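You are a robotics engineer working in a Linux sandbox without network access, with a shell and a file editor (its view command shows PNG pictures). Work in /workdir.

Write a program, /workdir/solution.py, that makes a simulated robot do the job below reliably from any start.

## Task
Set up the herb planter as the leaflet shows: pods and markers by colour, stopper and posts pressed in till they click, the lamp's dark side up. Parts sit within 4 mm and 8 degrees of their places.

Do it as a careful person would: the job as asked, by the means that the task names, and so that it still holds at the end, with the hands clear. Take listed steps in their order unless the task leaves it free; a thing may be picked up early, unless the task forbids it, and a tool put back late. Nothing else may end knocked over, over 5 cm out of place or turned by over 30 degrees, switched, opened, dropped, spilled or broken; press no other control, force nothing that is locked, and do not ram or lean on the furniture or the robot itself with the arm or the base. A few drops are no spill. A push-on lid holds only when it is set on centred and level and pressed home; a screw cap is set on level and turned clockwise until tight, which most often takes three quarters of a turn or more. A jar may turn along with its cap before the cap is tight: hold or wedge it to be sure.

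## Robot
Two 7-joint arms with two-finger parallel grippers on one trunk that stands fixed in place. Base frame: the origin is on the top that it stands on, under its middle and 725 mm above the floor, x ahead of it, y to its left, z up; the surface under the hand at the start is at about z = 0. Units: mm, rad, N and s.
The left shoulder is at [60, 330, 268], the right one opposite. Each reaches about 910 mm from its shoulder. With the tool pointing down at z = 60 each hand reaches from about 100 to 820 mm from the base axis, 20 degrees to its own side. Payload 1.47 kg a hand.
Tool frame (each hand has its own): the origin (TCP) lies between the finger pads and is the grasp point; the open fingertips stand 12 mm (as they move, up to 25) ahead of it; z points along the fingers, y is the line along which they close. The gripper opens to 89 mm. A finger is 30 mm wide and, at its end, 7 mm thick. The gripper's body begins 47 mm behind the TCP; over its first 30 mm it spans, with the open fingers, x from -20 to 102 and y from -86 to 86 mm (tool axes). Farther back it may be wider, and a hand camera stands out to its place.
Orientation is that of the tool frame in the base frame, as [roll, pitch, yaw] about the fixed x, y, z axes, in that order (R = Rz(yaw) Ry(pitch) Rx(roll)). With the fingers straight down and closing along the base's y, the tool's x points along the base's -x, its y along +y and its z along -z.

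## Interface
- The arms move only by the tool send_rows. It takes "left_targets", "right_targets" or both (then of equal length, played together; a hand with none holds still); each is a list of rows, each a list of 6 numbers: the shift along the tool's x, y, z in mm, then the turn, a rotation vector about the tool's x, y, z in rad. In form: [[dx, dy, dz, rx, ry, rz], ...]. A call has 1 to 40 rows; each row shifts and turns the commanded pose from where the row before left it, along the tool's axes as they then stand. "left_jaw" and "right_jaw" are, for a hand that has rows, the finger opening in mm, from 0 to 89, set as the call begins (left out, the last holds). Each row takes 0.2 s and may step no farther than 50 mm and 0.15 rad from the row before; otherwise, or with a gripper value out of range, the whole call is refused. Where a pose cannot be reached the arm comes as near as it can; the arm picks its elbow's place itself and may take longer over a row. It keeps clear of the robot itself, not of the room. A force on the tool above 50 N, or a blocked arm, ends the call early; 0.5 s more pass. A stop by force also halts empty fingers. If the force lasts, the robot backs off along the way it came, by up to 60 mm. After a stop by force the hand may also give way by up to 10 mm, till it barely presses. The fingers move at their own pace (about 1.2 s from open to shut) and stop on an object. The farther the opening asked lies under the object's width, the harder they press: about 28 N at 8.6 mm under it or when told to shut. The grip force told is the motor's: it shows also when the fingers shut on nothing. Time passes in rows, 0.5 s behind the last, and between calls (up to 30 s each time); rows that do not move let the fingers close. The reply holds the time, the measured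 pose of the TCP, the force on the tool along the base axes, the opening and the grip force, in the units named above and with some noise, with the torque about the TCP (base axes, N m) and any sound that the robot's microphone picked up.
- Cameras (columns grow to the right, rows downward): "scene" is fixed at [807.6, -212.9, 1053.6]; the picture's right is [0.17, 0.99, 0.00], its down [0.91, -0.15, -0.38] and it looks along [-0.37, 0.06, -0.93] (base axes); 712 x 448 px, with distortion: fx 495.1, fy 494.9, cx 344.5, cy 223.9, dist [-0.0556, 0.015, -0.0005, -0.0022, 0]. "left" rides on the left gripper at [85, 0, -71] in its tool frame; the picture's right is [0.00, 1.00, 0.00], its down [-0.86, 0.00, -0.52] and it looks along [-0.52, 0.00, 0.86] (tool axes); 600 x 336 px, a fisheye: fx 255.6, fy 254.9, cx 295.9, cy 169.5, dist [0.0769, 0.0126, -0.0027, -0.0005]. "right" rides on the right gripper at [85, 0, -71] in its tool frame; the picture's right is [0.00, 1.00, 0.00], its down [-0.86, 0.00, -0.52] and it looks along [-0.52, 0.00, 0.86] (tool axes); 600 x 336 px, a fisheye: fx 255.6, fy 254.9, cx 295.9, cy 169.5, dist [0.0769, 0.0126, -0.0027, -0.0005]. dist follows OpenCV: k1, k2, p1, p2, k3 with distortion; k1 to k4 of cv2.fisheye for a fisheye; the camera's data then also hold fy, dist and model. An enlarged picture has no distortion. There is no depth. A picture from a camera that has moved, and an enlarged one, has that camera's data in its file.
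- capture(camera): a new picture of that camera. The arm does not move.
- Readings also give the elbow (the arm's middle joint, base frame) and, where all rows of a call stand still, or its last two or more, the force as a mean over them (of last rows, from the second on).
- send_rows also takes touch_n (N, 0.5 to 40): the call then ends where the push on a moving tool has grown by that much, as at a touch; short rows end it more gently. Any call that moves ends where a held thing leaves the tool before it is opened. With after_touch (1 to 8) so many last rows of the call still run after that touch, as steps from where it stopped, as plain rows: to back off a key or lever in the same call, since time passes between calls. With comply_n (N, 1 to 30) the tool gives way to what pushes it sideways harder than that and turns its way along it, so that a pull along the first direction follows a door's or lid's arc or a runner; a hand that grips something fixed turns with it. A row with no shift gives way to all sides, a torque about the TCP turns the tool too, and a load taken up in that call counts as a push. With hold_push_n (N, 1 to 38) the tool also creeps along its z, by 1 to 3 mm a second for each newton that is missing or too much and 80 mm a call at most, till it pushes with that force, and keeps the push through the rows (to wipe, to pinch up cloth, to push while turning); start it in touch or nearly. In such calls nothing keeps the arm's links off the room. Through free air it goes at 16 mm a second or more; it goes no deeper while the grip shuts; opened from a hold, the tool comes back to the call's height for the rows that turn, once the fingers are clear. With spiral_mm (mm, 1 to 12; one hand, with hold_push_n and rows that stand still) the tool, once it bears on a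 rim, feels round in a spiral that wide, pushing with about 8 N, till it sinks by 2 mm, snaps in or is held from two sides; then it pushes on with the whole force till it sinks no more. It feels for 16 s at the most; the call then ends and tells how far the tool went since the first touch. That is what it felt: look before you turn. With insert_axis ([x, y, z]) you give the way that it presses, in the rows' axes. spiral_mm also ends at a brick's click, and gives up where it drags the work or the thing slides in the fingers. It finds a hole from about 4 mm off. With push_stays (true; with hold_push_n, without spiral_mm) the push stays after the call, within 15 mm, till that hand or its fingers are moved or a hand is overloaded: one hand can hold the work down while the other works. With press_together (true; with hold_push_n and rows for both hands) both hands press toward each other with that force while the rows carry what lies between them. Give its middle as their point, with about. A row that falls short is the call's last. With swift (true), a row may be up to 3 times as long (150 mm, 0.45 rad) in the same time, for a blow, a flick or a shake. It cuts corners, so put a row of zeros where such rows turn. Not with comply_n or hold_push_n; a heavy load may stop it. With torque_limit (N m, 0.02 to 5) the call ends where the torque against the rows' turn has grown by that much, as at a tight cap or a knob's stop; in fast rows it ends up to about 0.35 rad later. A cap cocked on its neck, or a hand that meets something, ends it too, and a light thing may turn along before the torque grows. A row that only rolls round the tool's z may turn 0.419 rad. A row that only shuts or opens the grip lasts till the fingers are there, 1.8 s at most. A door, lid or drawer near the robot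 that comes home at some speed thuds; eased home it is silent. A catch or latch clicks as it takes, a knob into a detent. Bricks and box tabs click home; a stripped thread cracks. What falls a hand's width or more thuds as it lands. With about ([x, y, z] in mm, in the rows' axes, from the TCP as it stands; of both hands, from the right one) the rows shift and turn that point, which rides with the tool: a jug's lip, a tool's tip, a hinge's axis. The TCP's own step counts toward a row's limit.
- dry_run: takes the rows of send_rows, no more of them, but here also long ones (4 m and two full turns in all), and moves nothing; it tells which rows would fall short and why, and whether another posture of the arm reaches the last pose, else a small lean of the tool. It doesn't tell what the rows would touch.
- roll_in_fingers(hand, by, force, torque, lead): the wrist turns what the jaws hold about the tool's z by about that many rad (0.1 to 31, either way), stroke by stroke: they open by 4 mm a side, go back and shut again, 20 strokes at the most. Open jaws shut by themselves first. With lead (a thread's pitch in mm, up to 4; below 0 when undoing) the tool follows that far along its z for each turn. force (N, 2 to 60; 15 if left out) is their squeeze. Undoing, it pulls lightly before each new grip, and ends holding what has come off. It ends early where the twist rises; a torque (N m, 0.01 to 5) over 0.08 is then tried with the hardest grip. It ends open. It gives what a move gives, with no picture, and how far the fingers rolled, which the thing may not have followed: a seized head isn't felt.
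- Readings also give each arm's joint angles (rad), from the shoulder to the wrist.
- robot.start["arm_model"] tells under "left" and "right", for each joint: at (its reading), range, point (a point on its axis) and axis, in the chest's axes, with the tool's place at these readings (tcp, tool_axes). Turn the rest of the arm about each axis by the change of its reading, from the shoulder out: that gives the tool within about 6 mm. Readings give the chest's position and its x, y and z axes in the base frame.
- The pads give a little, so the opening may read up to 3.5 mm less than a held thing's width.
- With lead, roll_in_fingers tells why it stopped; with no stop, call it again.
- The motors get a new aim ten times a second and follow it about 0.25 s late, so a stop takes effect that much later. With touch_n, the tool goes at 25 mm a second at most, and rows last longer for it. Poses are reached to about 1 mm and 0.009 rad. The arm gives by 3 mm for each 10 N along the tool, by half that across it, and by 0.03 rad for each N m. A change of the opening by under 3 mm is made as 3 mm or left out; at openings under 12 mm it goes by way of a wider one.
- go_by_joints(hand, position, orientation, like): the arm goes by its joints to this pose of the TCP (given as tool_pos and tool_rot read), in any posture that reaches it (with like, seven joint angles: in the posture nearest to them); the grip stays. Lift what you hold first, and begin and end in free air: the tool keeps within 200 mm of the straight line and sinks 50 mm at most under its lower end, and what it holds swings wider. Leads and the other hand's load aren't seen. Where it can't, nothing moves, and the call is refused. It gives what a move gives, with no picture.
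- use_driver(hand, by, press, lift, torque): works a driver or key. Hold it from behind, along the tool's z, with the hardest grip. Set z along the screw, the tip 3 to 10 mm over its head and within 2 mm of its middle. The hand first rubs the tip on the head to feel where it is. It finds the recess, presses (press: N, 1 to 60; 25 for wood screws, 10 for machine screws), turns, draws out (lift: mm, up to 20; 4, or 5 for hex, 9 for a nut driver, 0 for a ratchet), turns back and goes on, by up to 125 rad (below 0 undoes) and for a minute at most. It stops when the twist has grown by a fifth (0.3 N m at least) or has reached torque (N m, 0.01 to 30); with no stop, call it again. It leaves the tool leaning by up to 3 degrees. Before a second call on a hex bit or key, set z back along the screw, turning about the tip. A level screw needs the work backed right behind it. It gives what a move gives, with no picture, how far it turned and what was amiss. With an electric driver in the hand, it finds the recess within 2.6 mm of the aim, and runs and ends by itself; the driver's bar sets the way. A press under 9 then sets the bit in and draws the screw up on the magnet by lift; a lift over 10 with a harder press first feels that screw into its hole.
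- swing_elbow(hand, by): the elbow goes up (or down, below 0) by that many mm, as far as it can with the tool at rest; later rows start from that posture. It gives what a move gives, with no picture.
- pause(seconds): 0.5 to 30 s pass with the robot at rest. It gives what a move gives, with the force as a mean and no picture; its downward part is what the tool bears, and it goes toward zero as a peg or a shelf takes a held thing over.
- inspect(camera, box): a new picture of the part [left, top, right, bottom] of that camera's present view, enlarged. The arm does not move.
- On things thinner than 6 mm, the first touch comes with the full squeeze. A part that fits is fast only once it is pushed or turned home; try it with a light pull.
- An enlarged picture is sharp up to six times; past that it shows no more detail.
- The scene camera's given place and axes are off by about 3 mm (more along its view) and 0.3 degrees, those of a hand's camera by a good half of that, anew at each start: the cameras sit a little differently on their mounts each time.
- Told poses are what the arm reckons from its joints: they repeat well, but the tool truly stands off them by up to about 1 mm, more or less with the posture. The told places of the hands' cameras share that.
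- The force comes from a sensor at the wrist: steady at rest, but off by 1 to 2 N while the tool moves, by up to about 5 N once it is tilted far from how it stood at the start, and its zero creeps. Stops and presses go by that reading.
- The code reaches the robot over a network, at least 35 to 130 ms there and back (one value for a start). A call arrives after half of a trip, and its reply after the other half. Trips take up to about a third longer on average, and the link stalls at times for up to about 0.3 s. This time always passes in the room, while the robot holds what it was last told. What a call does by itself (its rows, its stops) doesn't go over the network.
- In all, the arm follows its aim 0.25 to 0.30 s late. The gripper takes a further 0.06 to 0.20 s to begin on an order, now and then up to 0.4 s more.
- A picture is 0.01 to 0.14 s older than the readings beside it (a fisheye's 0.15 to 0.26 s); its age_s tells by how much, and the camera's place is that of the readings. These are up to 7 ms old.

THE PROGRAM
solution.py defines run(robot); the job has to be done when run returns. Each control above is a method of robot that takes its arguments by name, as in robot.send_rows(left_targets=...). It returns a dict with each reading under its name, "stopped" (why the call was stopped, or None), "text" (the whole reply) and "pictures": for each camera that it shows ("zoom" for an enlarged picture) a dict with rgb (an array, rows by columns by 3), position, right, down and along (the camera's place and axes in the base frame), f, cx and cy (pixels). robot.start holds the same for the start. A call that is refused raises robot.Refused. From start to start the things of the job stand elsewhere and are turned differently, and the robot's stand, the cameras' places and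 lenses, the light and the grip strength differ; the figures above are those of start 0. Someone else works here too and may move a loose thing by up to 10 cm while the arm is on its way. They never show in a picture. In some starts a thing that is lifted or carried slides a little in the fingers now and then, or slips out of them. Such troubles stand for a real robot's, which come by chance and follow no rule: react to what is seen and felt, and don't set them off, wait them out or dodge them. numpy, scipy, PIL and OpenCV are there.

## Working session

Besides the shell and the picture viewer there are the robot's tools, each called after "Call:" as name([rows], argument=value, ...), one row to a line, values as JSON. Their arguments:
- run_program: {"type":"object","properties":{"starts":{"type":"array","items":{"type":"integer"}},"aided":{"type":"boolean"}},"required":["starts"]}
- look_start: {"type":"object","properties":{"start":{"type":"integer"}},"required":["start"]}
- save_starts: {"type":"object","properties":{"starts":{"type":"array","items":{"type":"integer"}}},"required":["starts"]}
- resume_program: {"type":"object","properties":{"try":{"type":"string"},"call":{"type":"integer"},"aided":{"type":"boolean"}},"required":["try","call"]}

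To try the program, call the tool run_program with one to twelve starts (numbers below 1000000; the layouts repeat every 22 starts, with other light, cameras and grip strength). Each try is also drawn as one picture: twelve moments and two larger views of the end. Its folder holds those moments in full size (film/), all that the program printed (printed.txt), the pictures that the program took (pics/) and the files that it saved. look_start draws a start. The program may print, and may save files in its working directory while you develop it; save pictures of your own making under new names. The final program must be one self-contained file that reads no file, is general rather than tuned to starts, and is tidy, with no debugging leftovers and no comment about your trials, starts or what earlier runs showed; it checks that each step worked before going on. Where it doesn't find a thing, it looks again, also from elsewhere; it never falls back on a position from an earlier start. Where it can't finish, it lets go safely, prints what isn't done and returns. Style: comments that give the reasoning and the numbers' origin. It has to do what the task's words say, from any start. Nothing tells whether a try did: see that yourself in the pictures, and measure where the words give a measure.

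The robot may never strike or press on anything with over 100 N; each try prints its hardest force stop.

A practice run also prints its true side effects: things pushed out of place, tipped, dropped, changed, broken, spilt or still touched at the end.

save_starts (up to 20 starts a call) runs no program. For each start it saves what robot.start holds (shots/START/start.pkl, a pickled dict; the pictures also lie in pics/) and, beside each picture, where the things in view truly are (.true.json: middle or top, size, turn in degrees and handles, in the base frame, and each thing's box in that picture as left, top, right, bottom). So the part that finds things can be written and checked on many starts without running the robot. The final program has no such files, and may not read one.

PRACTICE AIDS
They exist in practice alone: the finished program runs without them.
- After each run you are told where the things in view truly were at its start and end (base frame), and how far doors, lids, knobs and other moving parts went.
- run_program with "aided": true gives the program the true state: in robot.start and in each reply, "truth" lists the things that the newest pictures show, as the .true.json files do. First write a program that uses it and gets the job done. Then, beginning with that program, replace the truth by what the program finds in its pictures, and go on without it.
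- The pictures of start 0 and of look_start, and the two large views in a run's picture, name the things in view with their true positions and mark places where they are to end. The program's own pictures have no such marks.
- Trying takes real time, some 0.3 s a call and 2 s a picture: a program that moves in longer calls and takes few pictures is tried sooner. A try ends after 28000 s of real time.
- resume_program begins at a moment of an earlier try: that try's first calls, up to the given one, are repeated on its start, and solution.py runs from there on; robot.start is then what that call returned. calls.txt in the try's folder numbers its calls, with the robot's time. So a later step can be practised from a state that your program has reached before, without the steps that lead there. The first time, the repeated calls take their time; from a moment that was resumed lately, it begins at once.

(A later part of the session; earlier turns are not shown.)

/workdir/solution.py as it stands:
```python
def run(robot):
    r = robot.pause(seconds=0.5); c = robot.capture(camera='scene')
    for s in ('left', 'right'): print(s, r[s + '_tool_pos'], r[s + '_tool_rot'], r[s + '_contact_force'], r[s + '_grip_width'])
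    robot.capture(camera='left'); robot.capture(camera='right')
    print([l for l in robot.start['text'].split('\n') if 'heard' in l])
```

View /workdir/tmp/o.png

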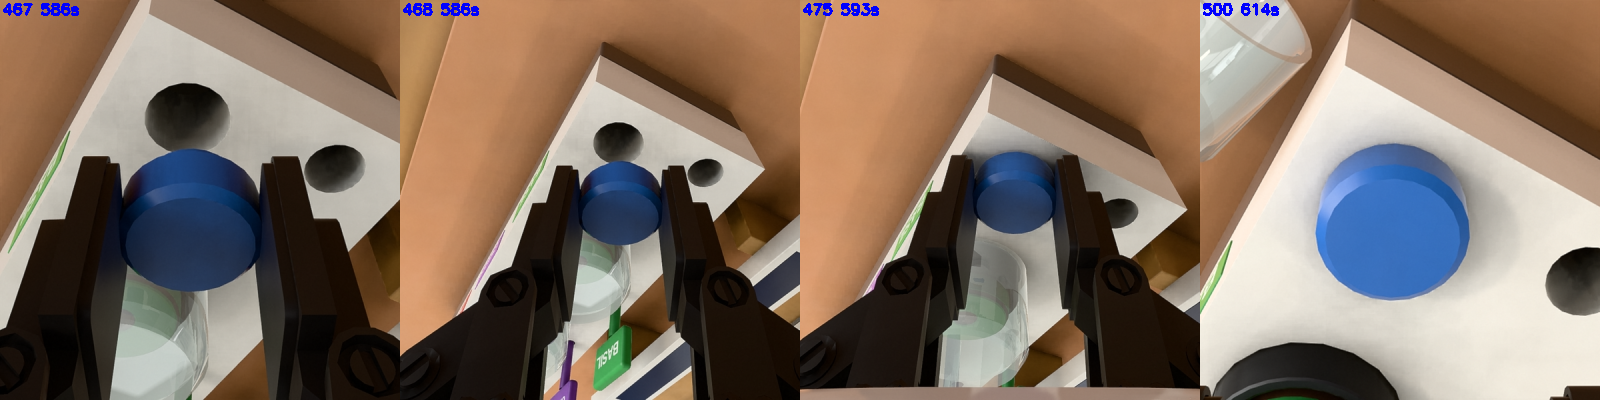

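```bash
cd /workdir && cp final_v5.py solution.py && diff <(cat tmp/src_v4/[a-z]_*.py | grep -v '#DEV') <(cat tmp/src_v5pre/[a-z]_*.py | grep -v '#DEV') | cut -c1-150; grep -c "heard.*thud" runs/0[234]*/log.txt | grep -v ":0" | wc -l; ls runs/0[1234]*/log.txt | wc -l
```

```text
923a924,925
>         self.origin = None  # the seat from which that part was taken
>         self.misses = []  # for each time it has not gone in, the thing whose hole it missed
1274a1277,1279
>     def free_arms(self):
>         return [arm for arm in self.arms if not arm.load]
> 
1305a1311
>         solids, cramped = obstacles + self.ground(), False
1308c1314
<             if joints is None or not self.links_clear(arm, joints, obstacles + self.ground(), 14):
---
>             if joints is None or not self.links_clear(arm, joints, solids, 5):
1310c1316,1317
<         return 1.5 * (1 - room / 15) ** 2
---
>             cramped = cramped or not self.links_clear(arm, joints, solids, 14)  # so close only if nothing else will do
>         return 1.5 * (1 - room / 15) ** 2 + 4 * cramped
1425c1432
<         choices = [self.choice(arm, T, 0.3 * (arm.aim is arm.rest)) for arm in self.arms for T in poses]
---
>         choices = [self.choice(arm, T, 0.3 * (arm.aim is arm.rest)) for arm in self.free_arms() for T in poses]
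1439c1446
<             for arm, aside, yaw in itertools.product(self.arms, (0, -9, 9), around(4)):
---
>             for arm, aside, yaw in itertools.product(self.free_arms(), (0, -9, 9), around(4)):
1450c1457
<     def transfer(self, part, seats, bound=12.0):
---
>     def transfer(self, part, seats, bound=12.0, arms=None):
1455c1462
<         for (grip, cost, lean), arm in itertools.product(grips(part), self.arms):
---
>         for (grip, cost, lean), arm in itertools.product(grips(part), arms or self.free_arms()):
1521a1529,1550
>     def origin(self, part):
>         """A seat at the part's present place."""
>         board, in_ring = self.world.board, part.shape is not part.kind and part.kind is not LAMP
>         return Seat(part.kind, board, inverse(board.pose) @ part.pose, RING_TOP * in_ring)
> 
>     def make_room(self, part, seat):
>         """A grasp of a neighbour in a holder, such that while one hand holds it aside the other can move the part."""
>         choices, world = [NO_CHOICE], self.world
>         neighbours = [other for other in world.parts if other.shape is not other.kind and other is not part
>                       and other.solids.clearance(part.middle[None], 150) < 120]  # about the hand's half width
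>         for other, (arm, helper) in itertools.product(neighbours, itertools.permutations(self.free_arms(), 2)):
>             origin = self.origin(other)
>             world.parts.remove(other)
>             world.empty_holders.append(origin)
>             then = self.transfer(part, [seat], 7, [arm])
>             world.empty_holders.pop()
>             world.parts.append(other)
>             if then.arm:
>                 lift = self.transfer(other, [origin], 7, [helper])
>                 choices.append(lift._replace(cost=lift.cost + then.cost + 2 * (other.kind is LAMP)))
>         return min(choices, key=lambda choice: choice.cost)
> 
1535,1536d1563
<         self.origin = None  # the seat from which the part in the hand was taken
<         self.misses = []  # for each time that part has not gone in, the thing whose hole it missed
1603c1630
<         choice = self.planner.viewpoint([arm for arm in self.arms if not arm.load], thing, preference)
---
>         choice = self.planner.viewpoint(self.planner.free_arms(), thing, preference)
1779c1806
<         part = min(parts, key=lambda part: part.tilt)
---
>         part = easiest = min(parts, key=lambda part: part.tilt)
1785a1813
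>             choice = choice if choice.arm else self.planner.make_room(easiest, seat)
1787,1788c1815,1816
<                 if part.shape is part.kind:
<                     self.shove(part)
---
>                 if easiest.shape is easiest.kind:
>                     self.shove(easiest)
1802,1803c1830,1836
<                     return arm, target
<         raise Trouble(f"the {seat.kind.name} does not stay in its place")
---
>                     break
>         else:
>             raise Trouble(f"the {seat.kind.name} does not stay in its place")
>         if part.kind is seat.kind:
>             return arm, target
>         self.park(arm)  # it has only taken a neighbour out of the way
>         return self.fetch(seat)
1840,1844c1873,1875
<         in_holder = part.shape is not kind
<         depth = RING_TOP if in_holder and kind is not LAMP else 0.0
<         self.origin = Seat(kind, world.board, inverse(world.board.pose) @ part.pose, depth)
<         if in_holder:
<             world.empty_holders.append(self.origin)
---
>         arm.origin = self.planner.origin(part)
>         if part.shape is not kind:
>             world.empty_holders.append(arm.origin)
1848c1879
<         arm.load, arm.load_pose, part.shape, self.misses = part, error @ inverse(grip.tool), kind, []
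---
>         arm.load, arm.load_pose, part.shape, arm.misses = part, error @ inverse(grip.tool), kind, []
1864c1895
<         found = find_in_fingers(kind, part.pose, backed(arm.tool, -12), view, was_pushed=bool(self.misses))
---
>         found = find_in_fingers(kind, part.pose, backed(arm.tool, -12), view, was_pushed=bool(arm.misses))
1879,1880c1910,1911
<             seats = [wanted, *planner.stands(part), self.origin, *planner.rests(part, self.origin.pose[:3, :3])]
<             for seat in (seat for seat in seats if not seat.depth or self.misses.count(seat.on) < 2):
---
>             seats = [wanted, *planner.stands(part), arm.origin, *planner.rests(part, arm.origin.pose[:3, :3])]
>             for seat in (seat for seat in seats if not seat.depth or arm.misses.count(seat.on) < 2):
1939c1970
<             self.misses.append(seat.on)
---
>             arm.misses.append(seat.on)
1944a1976,1978
>         elif seat in self.world.empty_holders:
>             self.world.empty_holders.remove(seat)
>             part.shape = part.kind.with_holder
1947c1981
<             if not (seat.depth or part.kind.is_squat):  # without a holder it may fall over
---
>             if not part.kind.is_squat:  # without a holder it may fall over
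1995c2029
<                 holding = [(arm, seat) for arm in self.arms if arm.load]
---
>                 holding = [(arm, seat if arm.load.kind is seat.kind else arm.origin) for arm in self.arms if arm.load]
2025c2059
<                 self.insert(arm, *self.carry(arm, self.origin))
---
>                 self.insert(arm, *self.carry(arm, arm.origin))
14
158
```

Call:
run_program(starts=[287,288,289,290,291,292,293,294,295,296,297])

```text
start 287: the program ran to its end; ended at 683 s after 574 calls; force stops 0; side effects: none; picture: runs/054_start287/film.png
truly, at the start (base frame, mm): herb planter middle [547.0, -136.0, 42.0], turned 133.0 degrees; seed basket middle [755.0, -375.0, 34.0], turned 146.0 degrees; green seed pod middle [657.0, -355.0, 36.0], turned 133.0 degrees; seedling dome middle [417.0, 23.0, 31.0], turned 133.0 degrees; green herb marker middle [243.0, -10.0, 52.0], turned 133.0 degrees; seed basket middle [704.0, -528.0, 22.0], turned 56.0 degrees; purple seed pod middle [340.0, -70.0, 36.0], turned 49.0 degrees; seedling dome middle [548.0, -1.0, 31.0], turned 86.0 degrees; purple herb marker middle [333.0, 75.0, 52.0], turned 133.0 degrees; seed basket middle [739.0, -246.0, 34.0], turned 121.0 degrees; red seed pod middle [715.0, -322.0, 36.0], turned 32.0 degrees; seedling dome middle [690.0, -96.0, 27.0], turned -97.0 degrees; red herb marker middle [288.0, 32.0, 52.0], turned 133.0 degrees; grow lamp middle [459.0, -219.0, 59.0], turned 133.0 degrees; filler stopper middle [299.0, -27.0, 22.0], turned 133.0 degrees; lamp post middle [561.0, -370.0, 79.0], turned 133.0 degrees
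truly, at the end (base frame, mm): herb planter middle [546.0, -137.0, 42.0], turned 133.0 degrees; seed basket middle [507.0, -76.0, 62.0], turned -150.0 degrees; green seed pod middle [605.0, -178.0, 68.0], turned 158.0 degrees; seedling dome middle [604.0, -178.0, 91.0], turned 33.0 degrees; green herb marker middle [549.0, -183.0, 80.0], turned -46.0 degrees; seed basket middle [605.0, -179.0, 62.0], turned 86.0 degrees; purple seed pod middle [555.0, -129.0, 68.0], turned -68.0 degrees; seedling dome middle [555.0, -128.0, 91.0], turned 36.0 degrees; purple herb marker middle [500.0, -133.0, 80.0], turned -46.0 degrees; seed basket middle [556.0, -128.0, 62.0], turned 162.0 degrees; red seed pod middle [507.0, -76.0, 68.0], turned 63.0 degrees; seedling dome middle [507.0, -77.0, 91.0], turned -144.0 degrees; red herb marker middle [453.0, -81.0, 80.0], turned -46.0 degrees; grow lamp middle [530.0, -151.0, 167.0], turned 133.0 degrees; filler stopper middle [650.0, -214.0, 74.0], turned -177.0 degrees; lamp post middle [438.0, -54.0, 107.0], turned -112.0 degrees
The planter is set up.

start 288: the program ran to its end; ended at 730 s after 611 calls; force stops 0; side effects: none; picture: runs/054_start288/film.png
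truly, at the start (base frame, mm): herb planter middle [540.0, -54.0, 42.0], turned 88.0 degrees; seed basket middle [548.0, -344.0, 34.0], turned -154.0 degrees; green seed pod middle [464.0, -287.0, 36.0], turned 88.0 degrees; seedling dome middle [600.0, 170.0, 31.0], turned -84.0 degrees; green herb marker middle [415.0, 250.0, 52.0], turned 88.0 degrees; seed basket middle [462.0, -442.0, 22.0], turned -8.0 degrees; purple seed pod middle [492.0, 135.0, 36.0], turned -16.0 degrees; seedling dome middle [625.0, 279.0, 31.0], turned -134.0 degrees; purple herb marker middle [538.0, 247.0, 52.0], turned 88.0 degrees; seed basket middle [306.0, -320.0, 21.0], turned -85.0 degrees; red seed pod middle [559.0, -240.0, 36.0], turned -114.0 degrees; seedling dome middle [631.0, -53.0, 31.0], turned -24.0 degrees; red herb marker middle [476.0, 248.0, 52.0], turned 88.0 degrees; grow lamp middle [420.0, -50.0, 59.0], turned 88.0 degrees; filler stopper middle [442.0, 199.0, 22.0], turned 88.0 degrees; lamp post middle [386.0, -229.0, 79.0], turned 88.0 degrees
truly, at the end (base frame, mm): herb planter middle [540.0, -54.0, 42.0], turned 88.0 degrees; seed basket middle [553.0, -54.0, 62.0], turned -147.0 degrees; green seed pod middle [551.0, -124.0, 68.0], turned 108.0 degrees; seedling dome middle [555.0, 16.0, 91.0], turned -133.0 degrees; green herb marker middle [509.0, -89.0, 80.0], turned 88.0 degrees; seed basket middle [551.0, -124.0, 62.0], turned 43.0 degrees; purple seed pod middle [553.0, -54.0, 68.0], turned -96.0 degrees; seedling dome middle [553.0, -54.0, 91.0], turned 172.0 degrees; purple herb marker middle [512.0, -18.0, 80.0], turned 88.0 degrees; seed basket middle [554.0, 16.0, 62.0], turned -103.0 degrees; red seed pod middle [555.0, 17.0, 68.0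], turned -147.0 degrees; seedling dome middle [550.0, -124.0, 91.0], turned 0.0 degrees; red herb marker middle [514.0, 52.0, 80.0], turned 88.0 degrees; grow lamp middle [518.0, -52.0, 167.0], turned 88.0 degrees; filler stopper middle [559.0, -182.0, 74.0], turned -56.0 degrees; lamp post middle [515.0, -187.0, 107.0], turned 96.0 degrees
The planter is set up.

start 289: the program ran to its end; ended at 662 s after 554 calls; force stops 0; side effects: none; picture: runs/054_start289/film.png
truly, at the start (base frame, mm): herb planter middle [501.0, -34.0, 42.0], turned 92.0 degrees; seed basket middle [405.0, -424.0, 22.0], turned 168.0 degrees; green seed pod middle [459.0, -266.0, 36.0], turned 89.0 degrees; seedling dome middle [343.0, -70.0, 28.0], turned -13.0 degrees; green herb marker middle [406.0, 270.0, 52.0], turned 89.0 degrees; seed basket middle [484.0, -428.0, 22.0], turned -20.0 degrees; purple seed pod middle [446.0, 166.0, 36.0], turned 61.0 degrees; seedling dome middle [541.0, 189.0, 31.0], turned -23.0 degrees; purple herb marker middle [530.0, 268.0, 52.0], turned 89.0 degrees; seed basket middle [349.0, -284.0, 34.0], turned 68.0 degrees; red seed pod middle [619.0, -201.0, 36.0], turned 42.0 degrees; seedling dome middle [629.0, 25.0, 31.0], turned 153.0 degrees; red herb marker middle [468.0, 269.0, 52.0], turned 89.0 degrees; grow lamp middle [414.0, -30.0, 59.0], turned 89.0 degrees; filler stopper middle [434.0, 220.0, 22.0], turned 89.0 degrees; lamp post middle [380.0, -209.0, 79.0], turned 89.0 degrees
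truly, at the end (base frame, mm): herb planter middle [501.0, -34.0, 42.0], turned 92.0 degrees; seed basket middle [517.0, -102.0, 62.0], turned -148.0 degrees; green seed pod middle [517.0, -102.0, 68.0], turned 97.0 degrees; seedling dome middle [516.0, -103.0, 91.0], turned -40.0 degrees; green herb marker middle [473.0, -70.0, 80.0], turned 92.0 degrees; seed basket middle [514.0, -33.0, 62.0], turned 2.0 degrees; purple seed pod middle [515.0, -33.0, 68.0], turned -70.0 degrees; seedling dome middle [512.0, 37.0, 91.0], turned -36.0 degrees; purple herb marker middle [470.0, 0.0, 80.0], turned 92.0 degrees; seed basket middle [511.0, 37.0, 62.0], turned 50.0 degrees; red seed pod middle [512.0, 37.0, 68.0], turned 70.0 degrees; seedling dome middle [515.0, -34.0, 91.0], turned -177.0 degrees; red herb marker middle [467.0, 71.0, 80.0], turned 91.0 degrees; grow lamp middle [480.0, -35.0, 167.0], turned 92.0 degrees; filler stopper middle [528.0, -161.0, 74.0], turned 151.0 degrees; lamp post middle [475.0, 100.0, 107.0], turned -154.0 degrees
The planter is set up.

start 290: the program ran to its end; ended at 682 s after 551 calls; force stops 0; side effects: none; picture: runs/054_start290/film.png
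truly, at the start (base frame, mm): herb planter middle [536.0, -43.0, 42.0], turned 89.0 degrees; seed basket middle [505.0, -429.0, 22.0], turned -135.0 degrees; green seed pod middle [463.0, -277.0, 36.0], turned 89.0 degrees; seedling dome middle [366.0, 9.0, 31.0], turned 62.0 degrees; green herb marker middle [407.0, 259.0, 52.0], turned 89.0 degrees; seed basket middle [427.0, -424.0, 22.0], turned -84.0 degrees; purple seed pod middle [469.0, 158.0, 36.0], turned 89.0 degrees; seedling dome middle [629.0, 31.0, 31.0], turned -27.0 degrees; purple herb marker middle [530.0, 257.0, 52.0], turned 89.0 degrees; seed basket middle [388.0, -276.0, 34.0], turned 89.0 degrees; red seed pod middle [517.0, -290.0, 36.0], turned 83.0 degrees; seedling dome middle [634.0, 193.0, 31.0], turned 160.0 degrees; red herb marker middle [469.0, 258.0, 52.0], turned 89.0 degrees; grow lamp middle [416.0, -41.0, 59.0], turned 89.0 degrees; filler stopper middle [435.0, 209.0, 22.0], turned 89.0 degrees; lamp post middle [384.0, -221.0, 79.0], turned 89.0 degrees
truly, at the end (base frame, mm): herb planter middle [536.0, -43.0, 42.0], turned 89.0 degrees; seed basket middle [548.0, -112.0, 62.0], turned -89.0 degrees; green seed pod middle [549.0, -113.0, 68.0], turned 108.0 degrees; seedling dome middle [548.0, -112.0, 91.0], turned 102.0 degrees; green herb marker middle [506.0, -78.0, 80.0], turned 89.0 degrees; seed basket middle [549.0, -43.0, 62.0], turned -45.0 degrees; purple seed pod middle [550.0, -43.0, 68.0], turned 78.0 degrees; seedling dome middle [549.0, -42.0, 91.0], turned -4.0 degrees; purple herb marker middle [506.0, -6.0, 80.0], turned 90.0 degrees; seed basket middle [550.0, 27.0, 62.0], turned 43.0 degrees; red seed pod middle [551.0, 27.0, 68.0], turned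 108.0 degrees; seedling dome middle [550.0, 27.0, 91.0], turned 108.0 degrees; red herb marker middle [508.0, 62.0, 80.0], turned 89.0 degrees; grow lamp middle [514.0, -42.0, 167.0], turned 89.0 degrees; filler stopper middle [557.0, -171.0, 74.0], turned -51.0 degrees; lamp post middle [512.0, -177.0, 107.0], turned 104.0 degrees
The planter is set up.

start 291: the program ran to its end; ended at 655 s after 551 calls; force stops 0; side effects: none; picture: runs/054_start291/film.png
truly, at the start (base frame, mm): herb planter middle [543.0, -48.0, 42.0], turned 91.0 degrees; seed basket middle [568.0, -367.0, 34.0], turned 138.0 degrees; green seed pod middle [479.0, -284.0, 36.0], turned 91.0 degrees; seedling dome middle [553.0, 158.0, 31.0], turned 91.0 degrees; green herb marker middle [402.0, 249.0, 52.0], turned 91.0 degrees; seed basket middle [429.0, -441.0, 22.0], turned -6.0 degrees; purple seed pod middle [468.0, 151.0, 36.0], turned 91.0 degrees; seedling dome middle [606.0, 244.0, 31.0], turned 91.0 degrees; purple herb marker middle [526.0, 252.0, 52.0], turned 91.0 degrees; seed basket middle [645.0, -76.0, 34.0], turned 49.0 degrees; red seed pod middle [584.0, -262.0, 36.0], turned 161.0 degrees; seedling dome middle [640.0, 22.0, 31.0], turned -123.0 degrees; red herb marker middle [464.0, 251.0, 52.0], turned 91.0 degrees; grow lamp middle [423.0, -51.0, 59.0], turned 91.0 degrees; filler stopper middle [432.0, 200.0, 22.0], turned 91.0 degrees; lamp post middle [398.0, -231.0, 79.0], turned 91.0 degrees
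truly, at the end (base frame, mm): herb planter middle [543.0, -48.0, 42.0], turned 91.0 degrees; seed basket middle [556.0, -47.0, 62.0], turned 180.0 degrees; green seed pod middle [558.0, -117.0, 68.0], turned 124.0 degrees; seedling dome middle [555.0, -47.0, 91.0], turned 93.0 degrees; green herb marker middle [514.0, -84.0, 80.0], turned 91.0 degrees; seed basket middle [558.0, -117.0, 62.0], turned 26.0 degrees; purple seed pod middle [557.0, -48.0, 68.0], turned 87.0 degrees; seedling dome middle [554.0, 23.0, 91.0], turned 47.0 degrees; purple herb marker middle [512.0, -14.0, 80.0], turned 91.0 degrees; seed basket middle [554.0, 23.0, 62.0], turned 69.0 degrees; red seed pod middle [555.0, 23.0, 68.0], turned -165.0 degrees; seedling dome middle [558.0, -118.0, 91.0], turned -105.0 degrees; red herb marker middle [511.0, 56.0, 80.0], turned 91.0 degrees; grow lamp middle [521.0, -47.0, 167.0], turned 91.0 degrees; filler stopper middle [568.0, -175.0, 74.0], turned 142.0 degrees; lamp post middle [525.0, -182.0, 107.0], turned 109.0 degrees
The planter is set up.

start 292: the program ran to its end; ended at 708 s after 597 calls; force stops 0; side effects: none; picture: runs/054_start292/film.png
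truly, at the start (base frame, mm): herb planter middle [552.0, -156.0, 42.0], turned 135.0 degrees; seed basket middle [779.0, -313.0, 34.0], turned -91.0 degrees; green seed pod middle [668.0, -371.0, 36.0], turned 135.0 degrees; seedling dome middle [511.0, 20.0, 31.0], turned -61.0 degrees; green herb marker middle [245.0, -38.0, 52.0], turned 135.0 degrees; seed basket middle [815.0, -412.0, 22.0], turned 166.0 degrees; purple seed pod middle [352.0, -27.0, 36.0], turned 87.0 degrees; seedling dome middle [453.0, 111.0, 31.0], turned -17.0 degrees; purple herb marker middle [332.0, 49.0, 52.0], turned 135.0 degrees; seed basket middle [439.0, -292.0, 34.0], turned -142.0 degrees; red seed pod middle [686.0, -304.0, 36.0], turned 135.0 degrees; seedling dome middle [658.0, -101.0, 31.0], turned 137.0 degrees; red herb marker middle [288.0, 6.0, 52.0], turned 135.0 degrees; grow lamp middle [467.0, -240.0, 59.0], turned 135.0 degrees; filler stopper middle [301.0, -53.0, 22.0], turned 135.0 degrees; lamp post middle [573.0, -389.0, 79.0], turned 135.0 degrees
truly, at the end (base frame, mm): herb planter middle [552.0, -156.0, 42.0], turned 135.0 degrees; seed basket middle [561.0, -147.0, 62.0], turned -67.0 degrees; green seed pod middle [611.0, -196.0, 68.0], turned -179.0 degrees; seedling dome middle [610.0, -196.0, 91.0], turned -100.0 degrees; green herb marker middle [556.0, -202.0, 80.0], turned -45.0 degrees; seed basket middle [512.0, -97.0, 62.0], turned -137.0 degrees; purple seed pod middle [561.0, -148.0, 68.0], turned 72.0 degrees; seedling dome middle [560.0, -147.0, 91.0], turned -88.0 degrees; purple herb marker middle [506.0, -153.0, 80.0], turned -45.0 degrees; seed basket middle [611.0, -197.0, 62.0], turned -165.0 degrees; red seed pod middle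 [512.0, -96.0, 68.0], turned 176.0 degrees; seedling dome middle [511.0, -98.0, 91.0], turned 103.0 degrees; red herb marker middle [456.0, -103.0, 80.0], turned -45.0 degrees; grow lamp middle [536.0, -171.0, 167.0], turned 135.0 degrees; filler stopper middle [658.0, -231.0, 74.0], turned -173.0 degrees; lamp post middle [441.0, -76.0, 107.0], turned -107.0 degrees
Setback: the green pod is not between the fingers.
The planter is set up.

start 293: the program ran to its end; ended at 694 s after 579 calls; force stops 0; side effects: none; picture: runs/054_start293/film.png
truly, at the start (base frame, mm): herb planter middle [533.0, -32.0, 42.0], turned 90.0 degrees; seed basket middle [572.0, -349.0, 34.0], turned -68.0 degrees; green seed pod middle [452.0, -262.0, 36.0], turned 46.0 degrees; seedling dome middle [650.0, -18.0, 31.0], turned -129.0 degrees; green herb marker middle [396.0, 267.0, 52.0], turned 90.0 degrees; seed basket middle [427.0, -435.0, 22.0], turned 111.0 degrees; purple seed pod middle [461.0, 168.0, 36.0], turned 90.0 degrees; seedling dome middle [539.0, 166.0, 31.0], turned -17.0 degrees; purple herb marker middle [520.0, 268.0, 52.0], turned 90.0 degrees; seed basket middle [389.0, -268.0, 34.0], turned 90.0 degrees; red seed pod middle [583.0, -218.0, 36.0], turned -62.0 degrees; seedling dome middle [662.0, 68.0, 28.0], turned -162.0 degrees; red herb marker middle [458.0, 267.0, 52.0], turned 90.0 degrees; grow lamp middle [413.0, -33.0, 59.0], turned 90.0 degrees; filler stopper middle [426.0, 217.0, 22.0], turned 90.0 degrees; lamp post middle [384.0, -213.0, 79.0], turned 90.0 degrees
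truly, at the end (base frame, mm): herb planter middle [533.0, -32.0, 42.0], turned 90.0 degrees; seed basket middle [546.0, -32.0, 62.0], turned -41.0 degrees; green seed pod middle [547.0, -103.0, 68.0], turned 67.0 degrees; seedling dome middle [545.0, -32.0, 91.0], turned -162.0 degrees; green herb marker middle [503.0, -68.0, 80.0], turned 90.0 degrees; seed basket middle [546.0, -102.0, 62.0], turned 154.0 degrees; purple seed pod middle [545.0, -31.0, 68.0], turned 100.0 degrees; seedling dome middle [545.0, -101.0, 91.0], turned 7.0 degrees; purple herb marker middle [502.0, 2.0, 80.0], turned 90.0 degrees; seed basket middle [544.0, 39.0, 62.0], turned 77.0 degrees; red seed pod middle [545.0, 39.0, 68.0], turned 14.0 degrees; seedling dome middle [546.0, 37.0, 91.0], turned 137.0 degrees; red herb marker middle [501.0, 72.0, 80.0], turned 91.0 degrees; grow lamp middle [511.0, -31.0, 167.0], turned 90.0 degrees; filler stopper middle [555.0, -160.0, 74.0], turned 138.0 degrees; lamp post middle [511.0, -166.0, 107.0], turned 88.0 degrees
The planter is set up.

start 294: the program ran to its end; ended at 642 s after 548 calls; force stops 0; side effects: none; picture: runs/054_start294/film.png
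truly, at the start (base frame, mm): herb planter middle [524.0, -78.0, 42.0], turned 89.0 degrees; seed basket middle [547.0, -405.0, 34.0], turned 179.0 degrees; green seed pod middle [468.0, -343.0, 36.0], turned 152.0 degrees; seedling dome middle [621.0, -77.0, 31.0], turned 157.0 degrees; green herb marker middle [396.0, 225.0, 52.0], turned 89.0 degrees; seed basket middle [436.0, -503.0, 22.0], turned -149.0 degrees; purple seed pod middle [442.0, 105.0, 36.0], turned -8.0 degrees; seedling dome middle [592.0, 246.0, 31.0], turned -110.0 degrees; purple herb marker middle [520.0, 223.0, 52.0], turned 89.0 degrees; seed basket middle [545.0, -339.0, 34.0], turned 126.0 degrees; red seed pod middle [612.0, -224.0, 36.0], turned -61.0 degrees; seedling dome middle [655.0, 36.0, 28.0], turned 167.0 degrees; red herb marker middle [458.0, 224.0, 52.0], turned 89.0 degrees; grow lamp middle [404.0, -75.0, 59.0], turned 89.0 degrees; filler stopper middle [479.0, 174.0, 22.0], turned -117.0 degrees; lamp post middle [369.0, -254.0, 79.0], turned 89.0 degrees
truly, at the end (base frame, mm): herb planter middle [523.0, -78.0, 42.0], turned 89.0 degrees; seed basket middle [536.0, -78.0, 62.0], turned -95.0 degrees; green seed pod middle [534.0, -146.0, 68.0], turned 171.0 degrees; seedling dome middle [534.0, -148.0, 91.0], turned 174.0 degrees; green herb marker middle [492.0, -112.0, 80.0], turned 89.0 degrees; seed basket middle [534.0, -147.0, 62.0], turned -112.0 degrees; purple seed pod middle [537.0, -78.0, 68.0], turned 16.0 degrees; seedling dome middle [535.0, -77.0, 91.0], turned -168.0 degrees; purple herb marker middle [494.0, -42.0, 80.0], turned 89.0 degrees; seed basket middle [538.0, -7.0, 62.0], turned 165.0 degrees; red seed pod middle [539.0, -7.0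, 68.0], turned -39.0 degrees; seedling dome middle [537.0, -7.0, 91.0], turned 108.0 degrees; red herb marker middle [497.0, 29.0, 80.0], turned 88.0 degrees; grow lamp middle [502.0, -76.0, 167.0], turned 88.0 degrees; filler stopper middle [542.0, -206.0, 74.0], turned -125.0 degrees; lamp post middle [498.0, -211.0, 107.0], turned 78.0 degrees
The planter is set up.

start 295: the program ran to its end; ended at 918 s after 796 calls; force stops 0; side effects: none; picture: runs/054_start295/film.png
truly, at the start (base frame, mm): herb planter middle [552.0, -156.0, 42.0], turned 135.0 degrees; seed basket middle [676.0, -563.0, 22.0], turned 147.0 degrees; green seed pod middle [668.0, -371.0, 36.0], turned 135.0 degrees; seedling dome middle [589.0, -8.0, 27.0], turned -147.0 degrees; green herb marker middle [245.0, -38.0, 52.0], turned 135.0 degrees; seed basket middle [768.0, -366.0, 34.0], turned -158.0 degrees; purple seed pod middle [361.0, -64.0, 36.0], turned 135.0 degrees; seedling dome middle [649.0, -65.0, 27.0], turned -57.0 degrees; purple herb marker middle [332.0, 49.0, 52.0], turned 135.0 degrees; seed basket middle [377.0, -301.0, 22.0], turned 135.0 degrees; red seed pod middle [704.0, -332.0, 36.0], turned 121.0 degrees; seedling dome middle [409.0, 100.0, 31.0], turned 174.0 degrees; red herb marker middle [288.0, 6.0, 52.0], turned 135.0 degrees; grow lamp middle [467.0, -240.0, 59.0], turned 135.0 degrees; filler stopper middle [301.0, -53.0, 22.0], turned 135.0 degrees; lamp post middle [573.0, -389.0, 79.0], turned 135.0 degrees
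truly, at the end (base frame, mm): herb planter middle [552.0, -156.0, 42.0], turned 135.0 degrees; seed basket middle [610.0, -197.0, 62.0], turned -174.0 degrees; green seed pod middle [609.0, -197.0, 68.0], turned 88.0 degrees; seedling dome middle [511.0, -98.0, 91.0], turned 149.0 degrees; green herb marker middle [555.0, -202.0, 80.0], turned -45.0 degrees; seed basket middle [560.0, -147.0, 62.0], turned -119.0 degrees; purple seed pod middle [561.0, -147.0, 68.0], turned 142.0 degrees; seedling dome middle [560.0, -146.0, 91.0], turned -70.0 degrees; purple herb marker middle [506.0, -152.0, 80.0], turned -45.0 degrees; seed basket middle [511.0, -97.0, 62.0], turned 64.0 degrees; red seed pod middle [511.0, -97.0, 68.0], turned 154.0 degrees; seedling dome middle [610.0, -196.0, 91.0], turned 105.0 degrees; red herb marker middle [457.0, -102.0, 80.0], turned -45.0 degrees; grow lamp middle [536.0, -171.0, 167.0], turned 135.0 degrees; filler stopper middle [658.0, -231.0, 74.0], turned -169.0 degrees; lamp post middle [441.0, -76.0, 107.0], turned -110.0 degrees
Setback: the basket is not between the fingers.
Setback: the right hand was stopped on its way.
The planter is set up.

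start 296: the program ran to its end; ended at 711 s after 586 calls; force stops 0; side effects: none; picture: runs/054_start296/film.png
truly, at the start (base frame, mm): herb planter middle [535.0, 12.0, 42.0], turned 89.0 degrees; seed basket middle [488.0, -322.0, 34.0], turned 129.0 degrees; green seed pod middle [460.0, -221.0, 36.0], turned 89.0 degrees; seedling dome middle [658.0, 304.0, 31.0], turned 55.0 degrees; green herb marker middle [409.0, 316.0, 52.0], turned 89.0 degrees; seed basket middle [335.0, -373.0, 22.0], turned 166.0 degrees; purple seed pod middle [484.0, 201.0, 36.0], turned 87.0 degrees; seedling dome middle [649.0, 78.0, 31.0], turned -75.0 degrees; purple herb marker middle [533.0, 313.0, 52.0], turned 89.0 degrees; seed basket middle [626.0, -124.0, 34.0], turned -102.0 degrees; red seed pod middle [563.0, -197.0, 36.0], turned 26.0 degrees; seedling dome middle [611.0, 218.0, 31.0], turned -90.0 degrees; red herb marker middle [471.0, 314.0, 52.0], turned 89.0 degrees; grow lamp middle [416.0, 15.0, 59.0], turned 89.0 degrees; filler stopper middle [437.0, 265.0, 22.0], turned 89.0 degrees; lamp post middle [381.0, -164.0, 79.0], turned 89.0 degrees
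truly, at the end (base frame, mm): herb planter middle [535.0, 12.0, 42.0], turned 89.0 degrees; seed basket middle [546.0, -57.0, 62.0], turned 150.0 degrees; green seed pod middle [546.0, -56.0, 68.0], turned 103.0 degrees; seedling dome middle [548.0, 12.0, 91.0], turned -2.0 degrees; green herb marker middle [505.0, -23.0, 80.0], turned 89.0 degrees; seed basket middle [549.0, 83.0, 62.0], turned -46.0 degrees; purple seed pod middle [548.0, 12.0, 68.0], turned 96.0 degrees; seedling dome middle [550.0, 82.0, 91.0], turned -108.0 degrees; purple herb marker middle [506.0, 49.0, 80.0], turned 88.0 degrees; seed basket middle [548.0, 12.0, 62.0], turned -68.0 degrees; red seed pod middle [550.0, 83.0, 68.0], turned 38.0 degrees; seedling dome middle [546.0, -57.0, 91.0], turned -145.0 degrees; red herb marker middle [508.0, 118.0, 80.0], turned 89.0 degrees; grow lamp middle [513.0, 13.0, 167.0], turned 88.0 degrees; filler stopper middle [554.0, -116.0, 74.0], turned 140.0 degrees; lamp post middle [517.0, 147.0, 107.0], turned -152.0 degrees
The planter is set up.

start 297: the program ran to its end; ended at 708 s after 580 calls; force stops 0; side effects: none; picture: runs/054_start297/film.png
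truly, at the start (base frame, mm): herb planter middle [530.0, 63.0, 42.0], turned 88.0 degrees; seed basket middle [507.0, -246.0, 34.0], turned -158.0 degrees; green seed pod middle [475.0, -164.0, 36.0], turned -93.0 degrees; seedling dome middle [639.0, 83.0, 31.0], turned 131.0 degrees; green herb marker middle [405.0, 367.0, 52.0], turned 88.0 degrees; seed basket middle [404.0, -290.0, 28.0], turned -173.0 degrees; purple seed pod middle [483.0, 279.0, 36.0], turned 23.0 degrees; seedling dome middle [650.0, 185.0, 31.0], turned -151.0 degrees; purple herb marker middle [529.0, 364.0, 52.0], turned 88.0 degrees; seed basket middle [378.0, -167.0, 34.0], turned 88.0 degrees; red seed pod middle [558.0, -175.0, 36.0], turned -164.0 degrees; seedling dome middle [671.0, 357.0, 27.0], turned 70.0 degrees; red herb marker middle [467.0, 365.0, 52.0], turned 88.0 degrees; grow lamp middle [410.0, 67.0, 59.0], turned 88.0 degrees; filler stopper middle [433.0, 316.0, 22.0], turned 88.0 degrees; lamp post middle [375.0, -112.0, 79.0], turned 88.0 degrees
truly, at the end (base frame, mm): herb planter middle [530.0, 63.0, 42.0], turned 88.0 degrees; seed basket middle [541.0, -7.0, 62.0], turned -138.0 degrees; green seed pod middle [541.0, -8.0, 68.0], turned -65.0 degrees; seedling dome middle [543.0, 63.0, 91.0], turned 97.0 degrees; green herb marker middle [499.0, 29.0, 80.0], turned -92.0 degrees; seed basket middle [543.0, 63.0, 62.0], turned -52.0 degrees; purple seed pod middle [543.0, 62.0, 68.0], turned -1.0 degrees; seedling dome middle [540.0, -7.0, 91.0], turned -179.0 degrees; purple herb marker middle [501.0, 99.0, 80.0], turned -92.0 degrees; seed basket middle [545.0, 133.0, 62.0], turned 74.0 degrees; red seed pod middle [545.0, 134.0, 68.0], turned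 -125.0 degrees; seedling dome middle [544.0, 133.0, 91.0], turned 7.0 degrees; red herb marker middle [504.0, 169.0, 80.0], turned -92.0 degrees; grow lamp middle [508.0, 65.0, 167.0], turned 88.0 degrees; filler stopper middle [548.0, -65.0, 74.0], turned 150.0 degrees; lamp post middle [512.0, 198.0, 107.0], turned -164.0 degrees
The planter is set up.
```

```bash
cd /workdir && cmp solution.py final_v5.py && echo same && wc -l solution.py && awk 'length>120' solution.py | wc -l && grep -n "DEV\|pickle\|log(\|[^e]open(\|truth" solution.py; ls runs | tail -30; cat runs/054_start295/printed.txt; cat tmp/w2.py; cat tmp/seq.py
```

```text
same
2138 solution.py
0
048_start9
049_start13
049_start18
049_start4
049_start7
050_start276
050_start277
050_start278
050_start279
050_start280
050_start281
050_start282
050_start283
050_start284
050_start285
050_start286
051_start277
052_start277
053_start277
054_start287
054_start288
054_start289
054_start290
054_start291
054_start292
054_start293
054_start294
054_start295
054_start296
054_start297
Setback: the basket is not between the fingers.
Setback: the right hand was stopped on its way.
The planter is set up.
import glob,os,json,cv2,numpy as np,sys
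sys.path.insert(0,'tmp'); from mm import *
ims=[]
for k in sys.argv[2:]:
    d=f'runs/{sys.argv[1]}_start{k}'
    calls=[l.split() for l in open(d+'/calls.txt')]; ins=[c for c in calls if c[3]=='inspect']
    fs=sorted(glob.glob(d+'/pics/*zoom.png'),key=lambda f:int(os.path.basename(f).split('_')[0]))
    pos=np.array([json.load(open(f[:-4]+'.json'))['position'] for f in fs]); scene=np.linalg.norm(pos-pos[0],axis=1)<1
    starts=[i for i in range(1,len(fs)) if scene[i] and not scene[i-1]]; print(k,[(ins[s][0],ins[s][1]) for s in starts],len(fs),len(ins))
    for i in starts[1:]:
        n=next(j for j in range(i,len(fs)) if not scene[j])
        for j in (starts[0],i-2,i-1,i,n):
            im=np.ascontiguousarray(cv2.imread(fs[j])[:,:,::-1]); cv2.putText(im,f'{k} {ins[j][1]}s',(5,35),0,1.2,(255,0,0),3); ims.append(im)
mont(ims,5,380,'tmp/o.png')
import sys,glob,os,json,cv2,numpy as np
d='runs/'+sys.argv[1].replace('_','_start'); t0,t1=map(float,sys.argv[2:4]); cols,w=int(sys.argv[4]),int(sys.argv[5])
calls=[l.split() for l in open(d+'/calls.txt') if l[0].isdigit()]
ins=[(int(c[0]),float(c[1])) for c in calls if c[3]=='inspect']
fs=sorted(glob.glob(d+'/pics/*zoom.png'),key=lambda f:int(os.path.basename(f).split('_')[0])); assert len(fs)==len(ins)
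ims=[]
for (n,t),f in zip(ins,fs):
    j=json.load(open(f[:-4]+'.json'))
    if t0<=t<=t1 and j['position'][2]<800:
        im=cv2.imread(f); s=w/max(im.shape[:2]); im=cv2.resize(im,None,fx=s,fy=s,interpolation=cv2.INTER_AREA); o=np.zeros((w,w,3),np.uint8); o[:im.shape[0],:im.shape[1]]=im
        cv2.putText(o,f'{n} {t:.0f}s',(2,14),0,.5,(255,0,0),2); ims.append(o)
ims+=[0*ims[0]]*(-len(ims)%cols)
cv2.imwrite('tmp/o.png',np.vstack([np.hstack(ims[i:i+cols]) for i in range(0,len(ims),cols)]))
```

```bash
cd /workdir && python3 tmp/w2.py 054 295; ls runs/054_start295; grep -n -i "stop\|left the\|leaves" runs/054_start295/calls.txt | head -20; head -5 runs/054_start295/calls.txt
```

```text
295 [('45', '57.9'), ('64', '82.6'), ('88', '103.7')] 175 175
calls.txt
film
film.png
pics
printed.txt
solution.py
1 1.0 s send_rows
2 1.8 s send_rows
3 3.8 s go_by_joints
4 5.7 s go_by_joints
5 6.8 s go_by_joints
```

View /workdir/tmp/o.png

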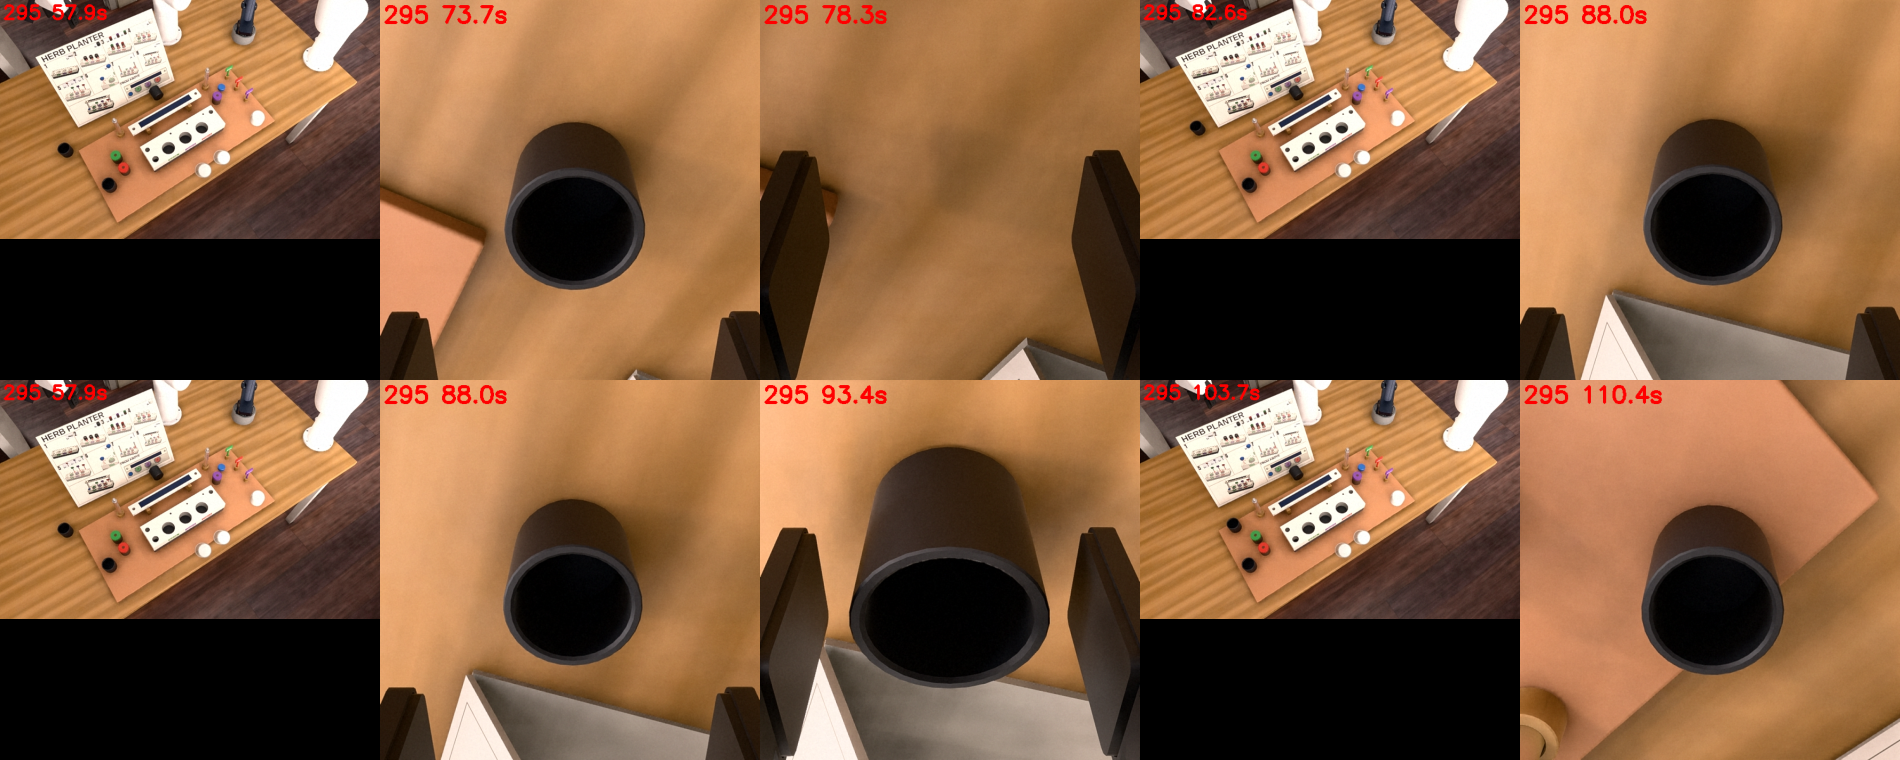

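```bash
cd /workdir && cat tmp/v6.py; python3 tmp/v6.py 050 && cp tmp/o.png tmp/o50.png; python3 tmp/v6.py 054 && cp tmp/o.png tmp/o54.png; python3 -c "
from PIL import Image
print(Image.open('tmp/o50.png').size, Image.open('tmp/o54.png').size)"
```

```text
exec(open('tmp/lib.py').read())
import os
g=np.c_[np.arange(-210,211,2.),np.full(211,304.5),np.zeros(211)]
for d in sorted(glob.glob('runs/'+sys.argv[1]+'_*')):
    k=int(d.split('start')[1])
    fs=sorted(glob.glob(d+'/pics/*zoom.png'),key=lambda f:int(os.path.basename(f).split('_')[0]))
    v1=View(loadpic(fs[0]),np.eye(4),Solids()); W=find_world(v1)
    fr=sorted(glob.glob(d+'/film/*.png')); a,b=[cv2.imread(f,0) for f in (fr[0],fr[-1])]
    pts=apply(W.leaflet.pose,np.array([[x,y,0] for x in(-170,0,170) for y in(50,150,250)]))
    out=[]
    for P,uv in zip(pts,v1.pixels(pts)*640/712):
        u,v=uv.astype(int)
        if min(u,v)<14: continue
        t=b[v-13:v+13,u-13:u+13]; x0,y0=max(0,u-45),max(0,v-45); r=cv2.matchTemplate(a[y0:v+45,x0:u+45],t,cv2.TM_CCOEFF_NORMED); _,m,_,loc=cv2.minMaxLoc(r)
        if m>.75: out.append(round(norm(np.array(loc)+[x0+13-u,y0+13-v])*v1.pixel_size(P)*712/640))
    print(k%22,'moved mm',out)
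12 moved mm [0, 0, 0, 0, 0, 0, 0, 0]
13 moved mm [0, 0, 0, 0, 0, 0, 0]
14 moved mm [0, 43, 0, 0, 0, 0, 0, 0]
15 moved mm [0, 0, 0, 0, 0, 0, 0]
16 moved mm [0, 0, 0, 0, 0, 0]
17 moved mm [0, 0, 0, 0, 0, 0, 14, 0]
18 moved mm [0, 0, 0, 0, 0, 0, 0, 0]
19 moved mm [0, 0, 0, 0]
20 moved mm [0, 0, 0, 0, 0, 0]
21 moved mm [0, 0, 0, 69, 0, 0, 0]
0 moved mm [0, 0, 0, 0, 0, 0, 0]
1 moved mm [0, 0, 0, 0, 0]
2 moved mm [0, 0, 0, 0]
3 moved mm [0, 0, 0, 0, 0, 0, 77]
4 moved mm [0, 0, 0, 0, 0]
5 moved mm [0, 0, 0, 0, 0]
6 moved mm [0, 0, 0, 0, 0, 0, 0, 0, 0]
7 moved mm [0, 0, 0]
8 moved mm [0, 0, 0, 0, 0, 0, 0, 0]
9 moved mm [0, 0, 0, 0, 0, 0, 0, 0]
10 moved mm [0, 0, 0, 0, 0]
11 moved mm [0, 0, 0, 0, 0, 0]
(1900, 760) (1900, 760)
```

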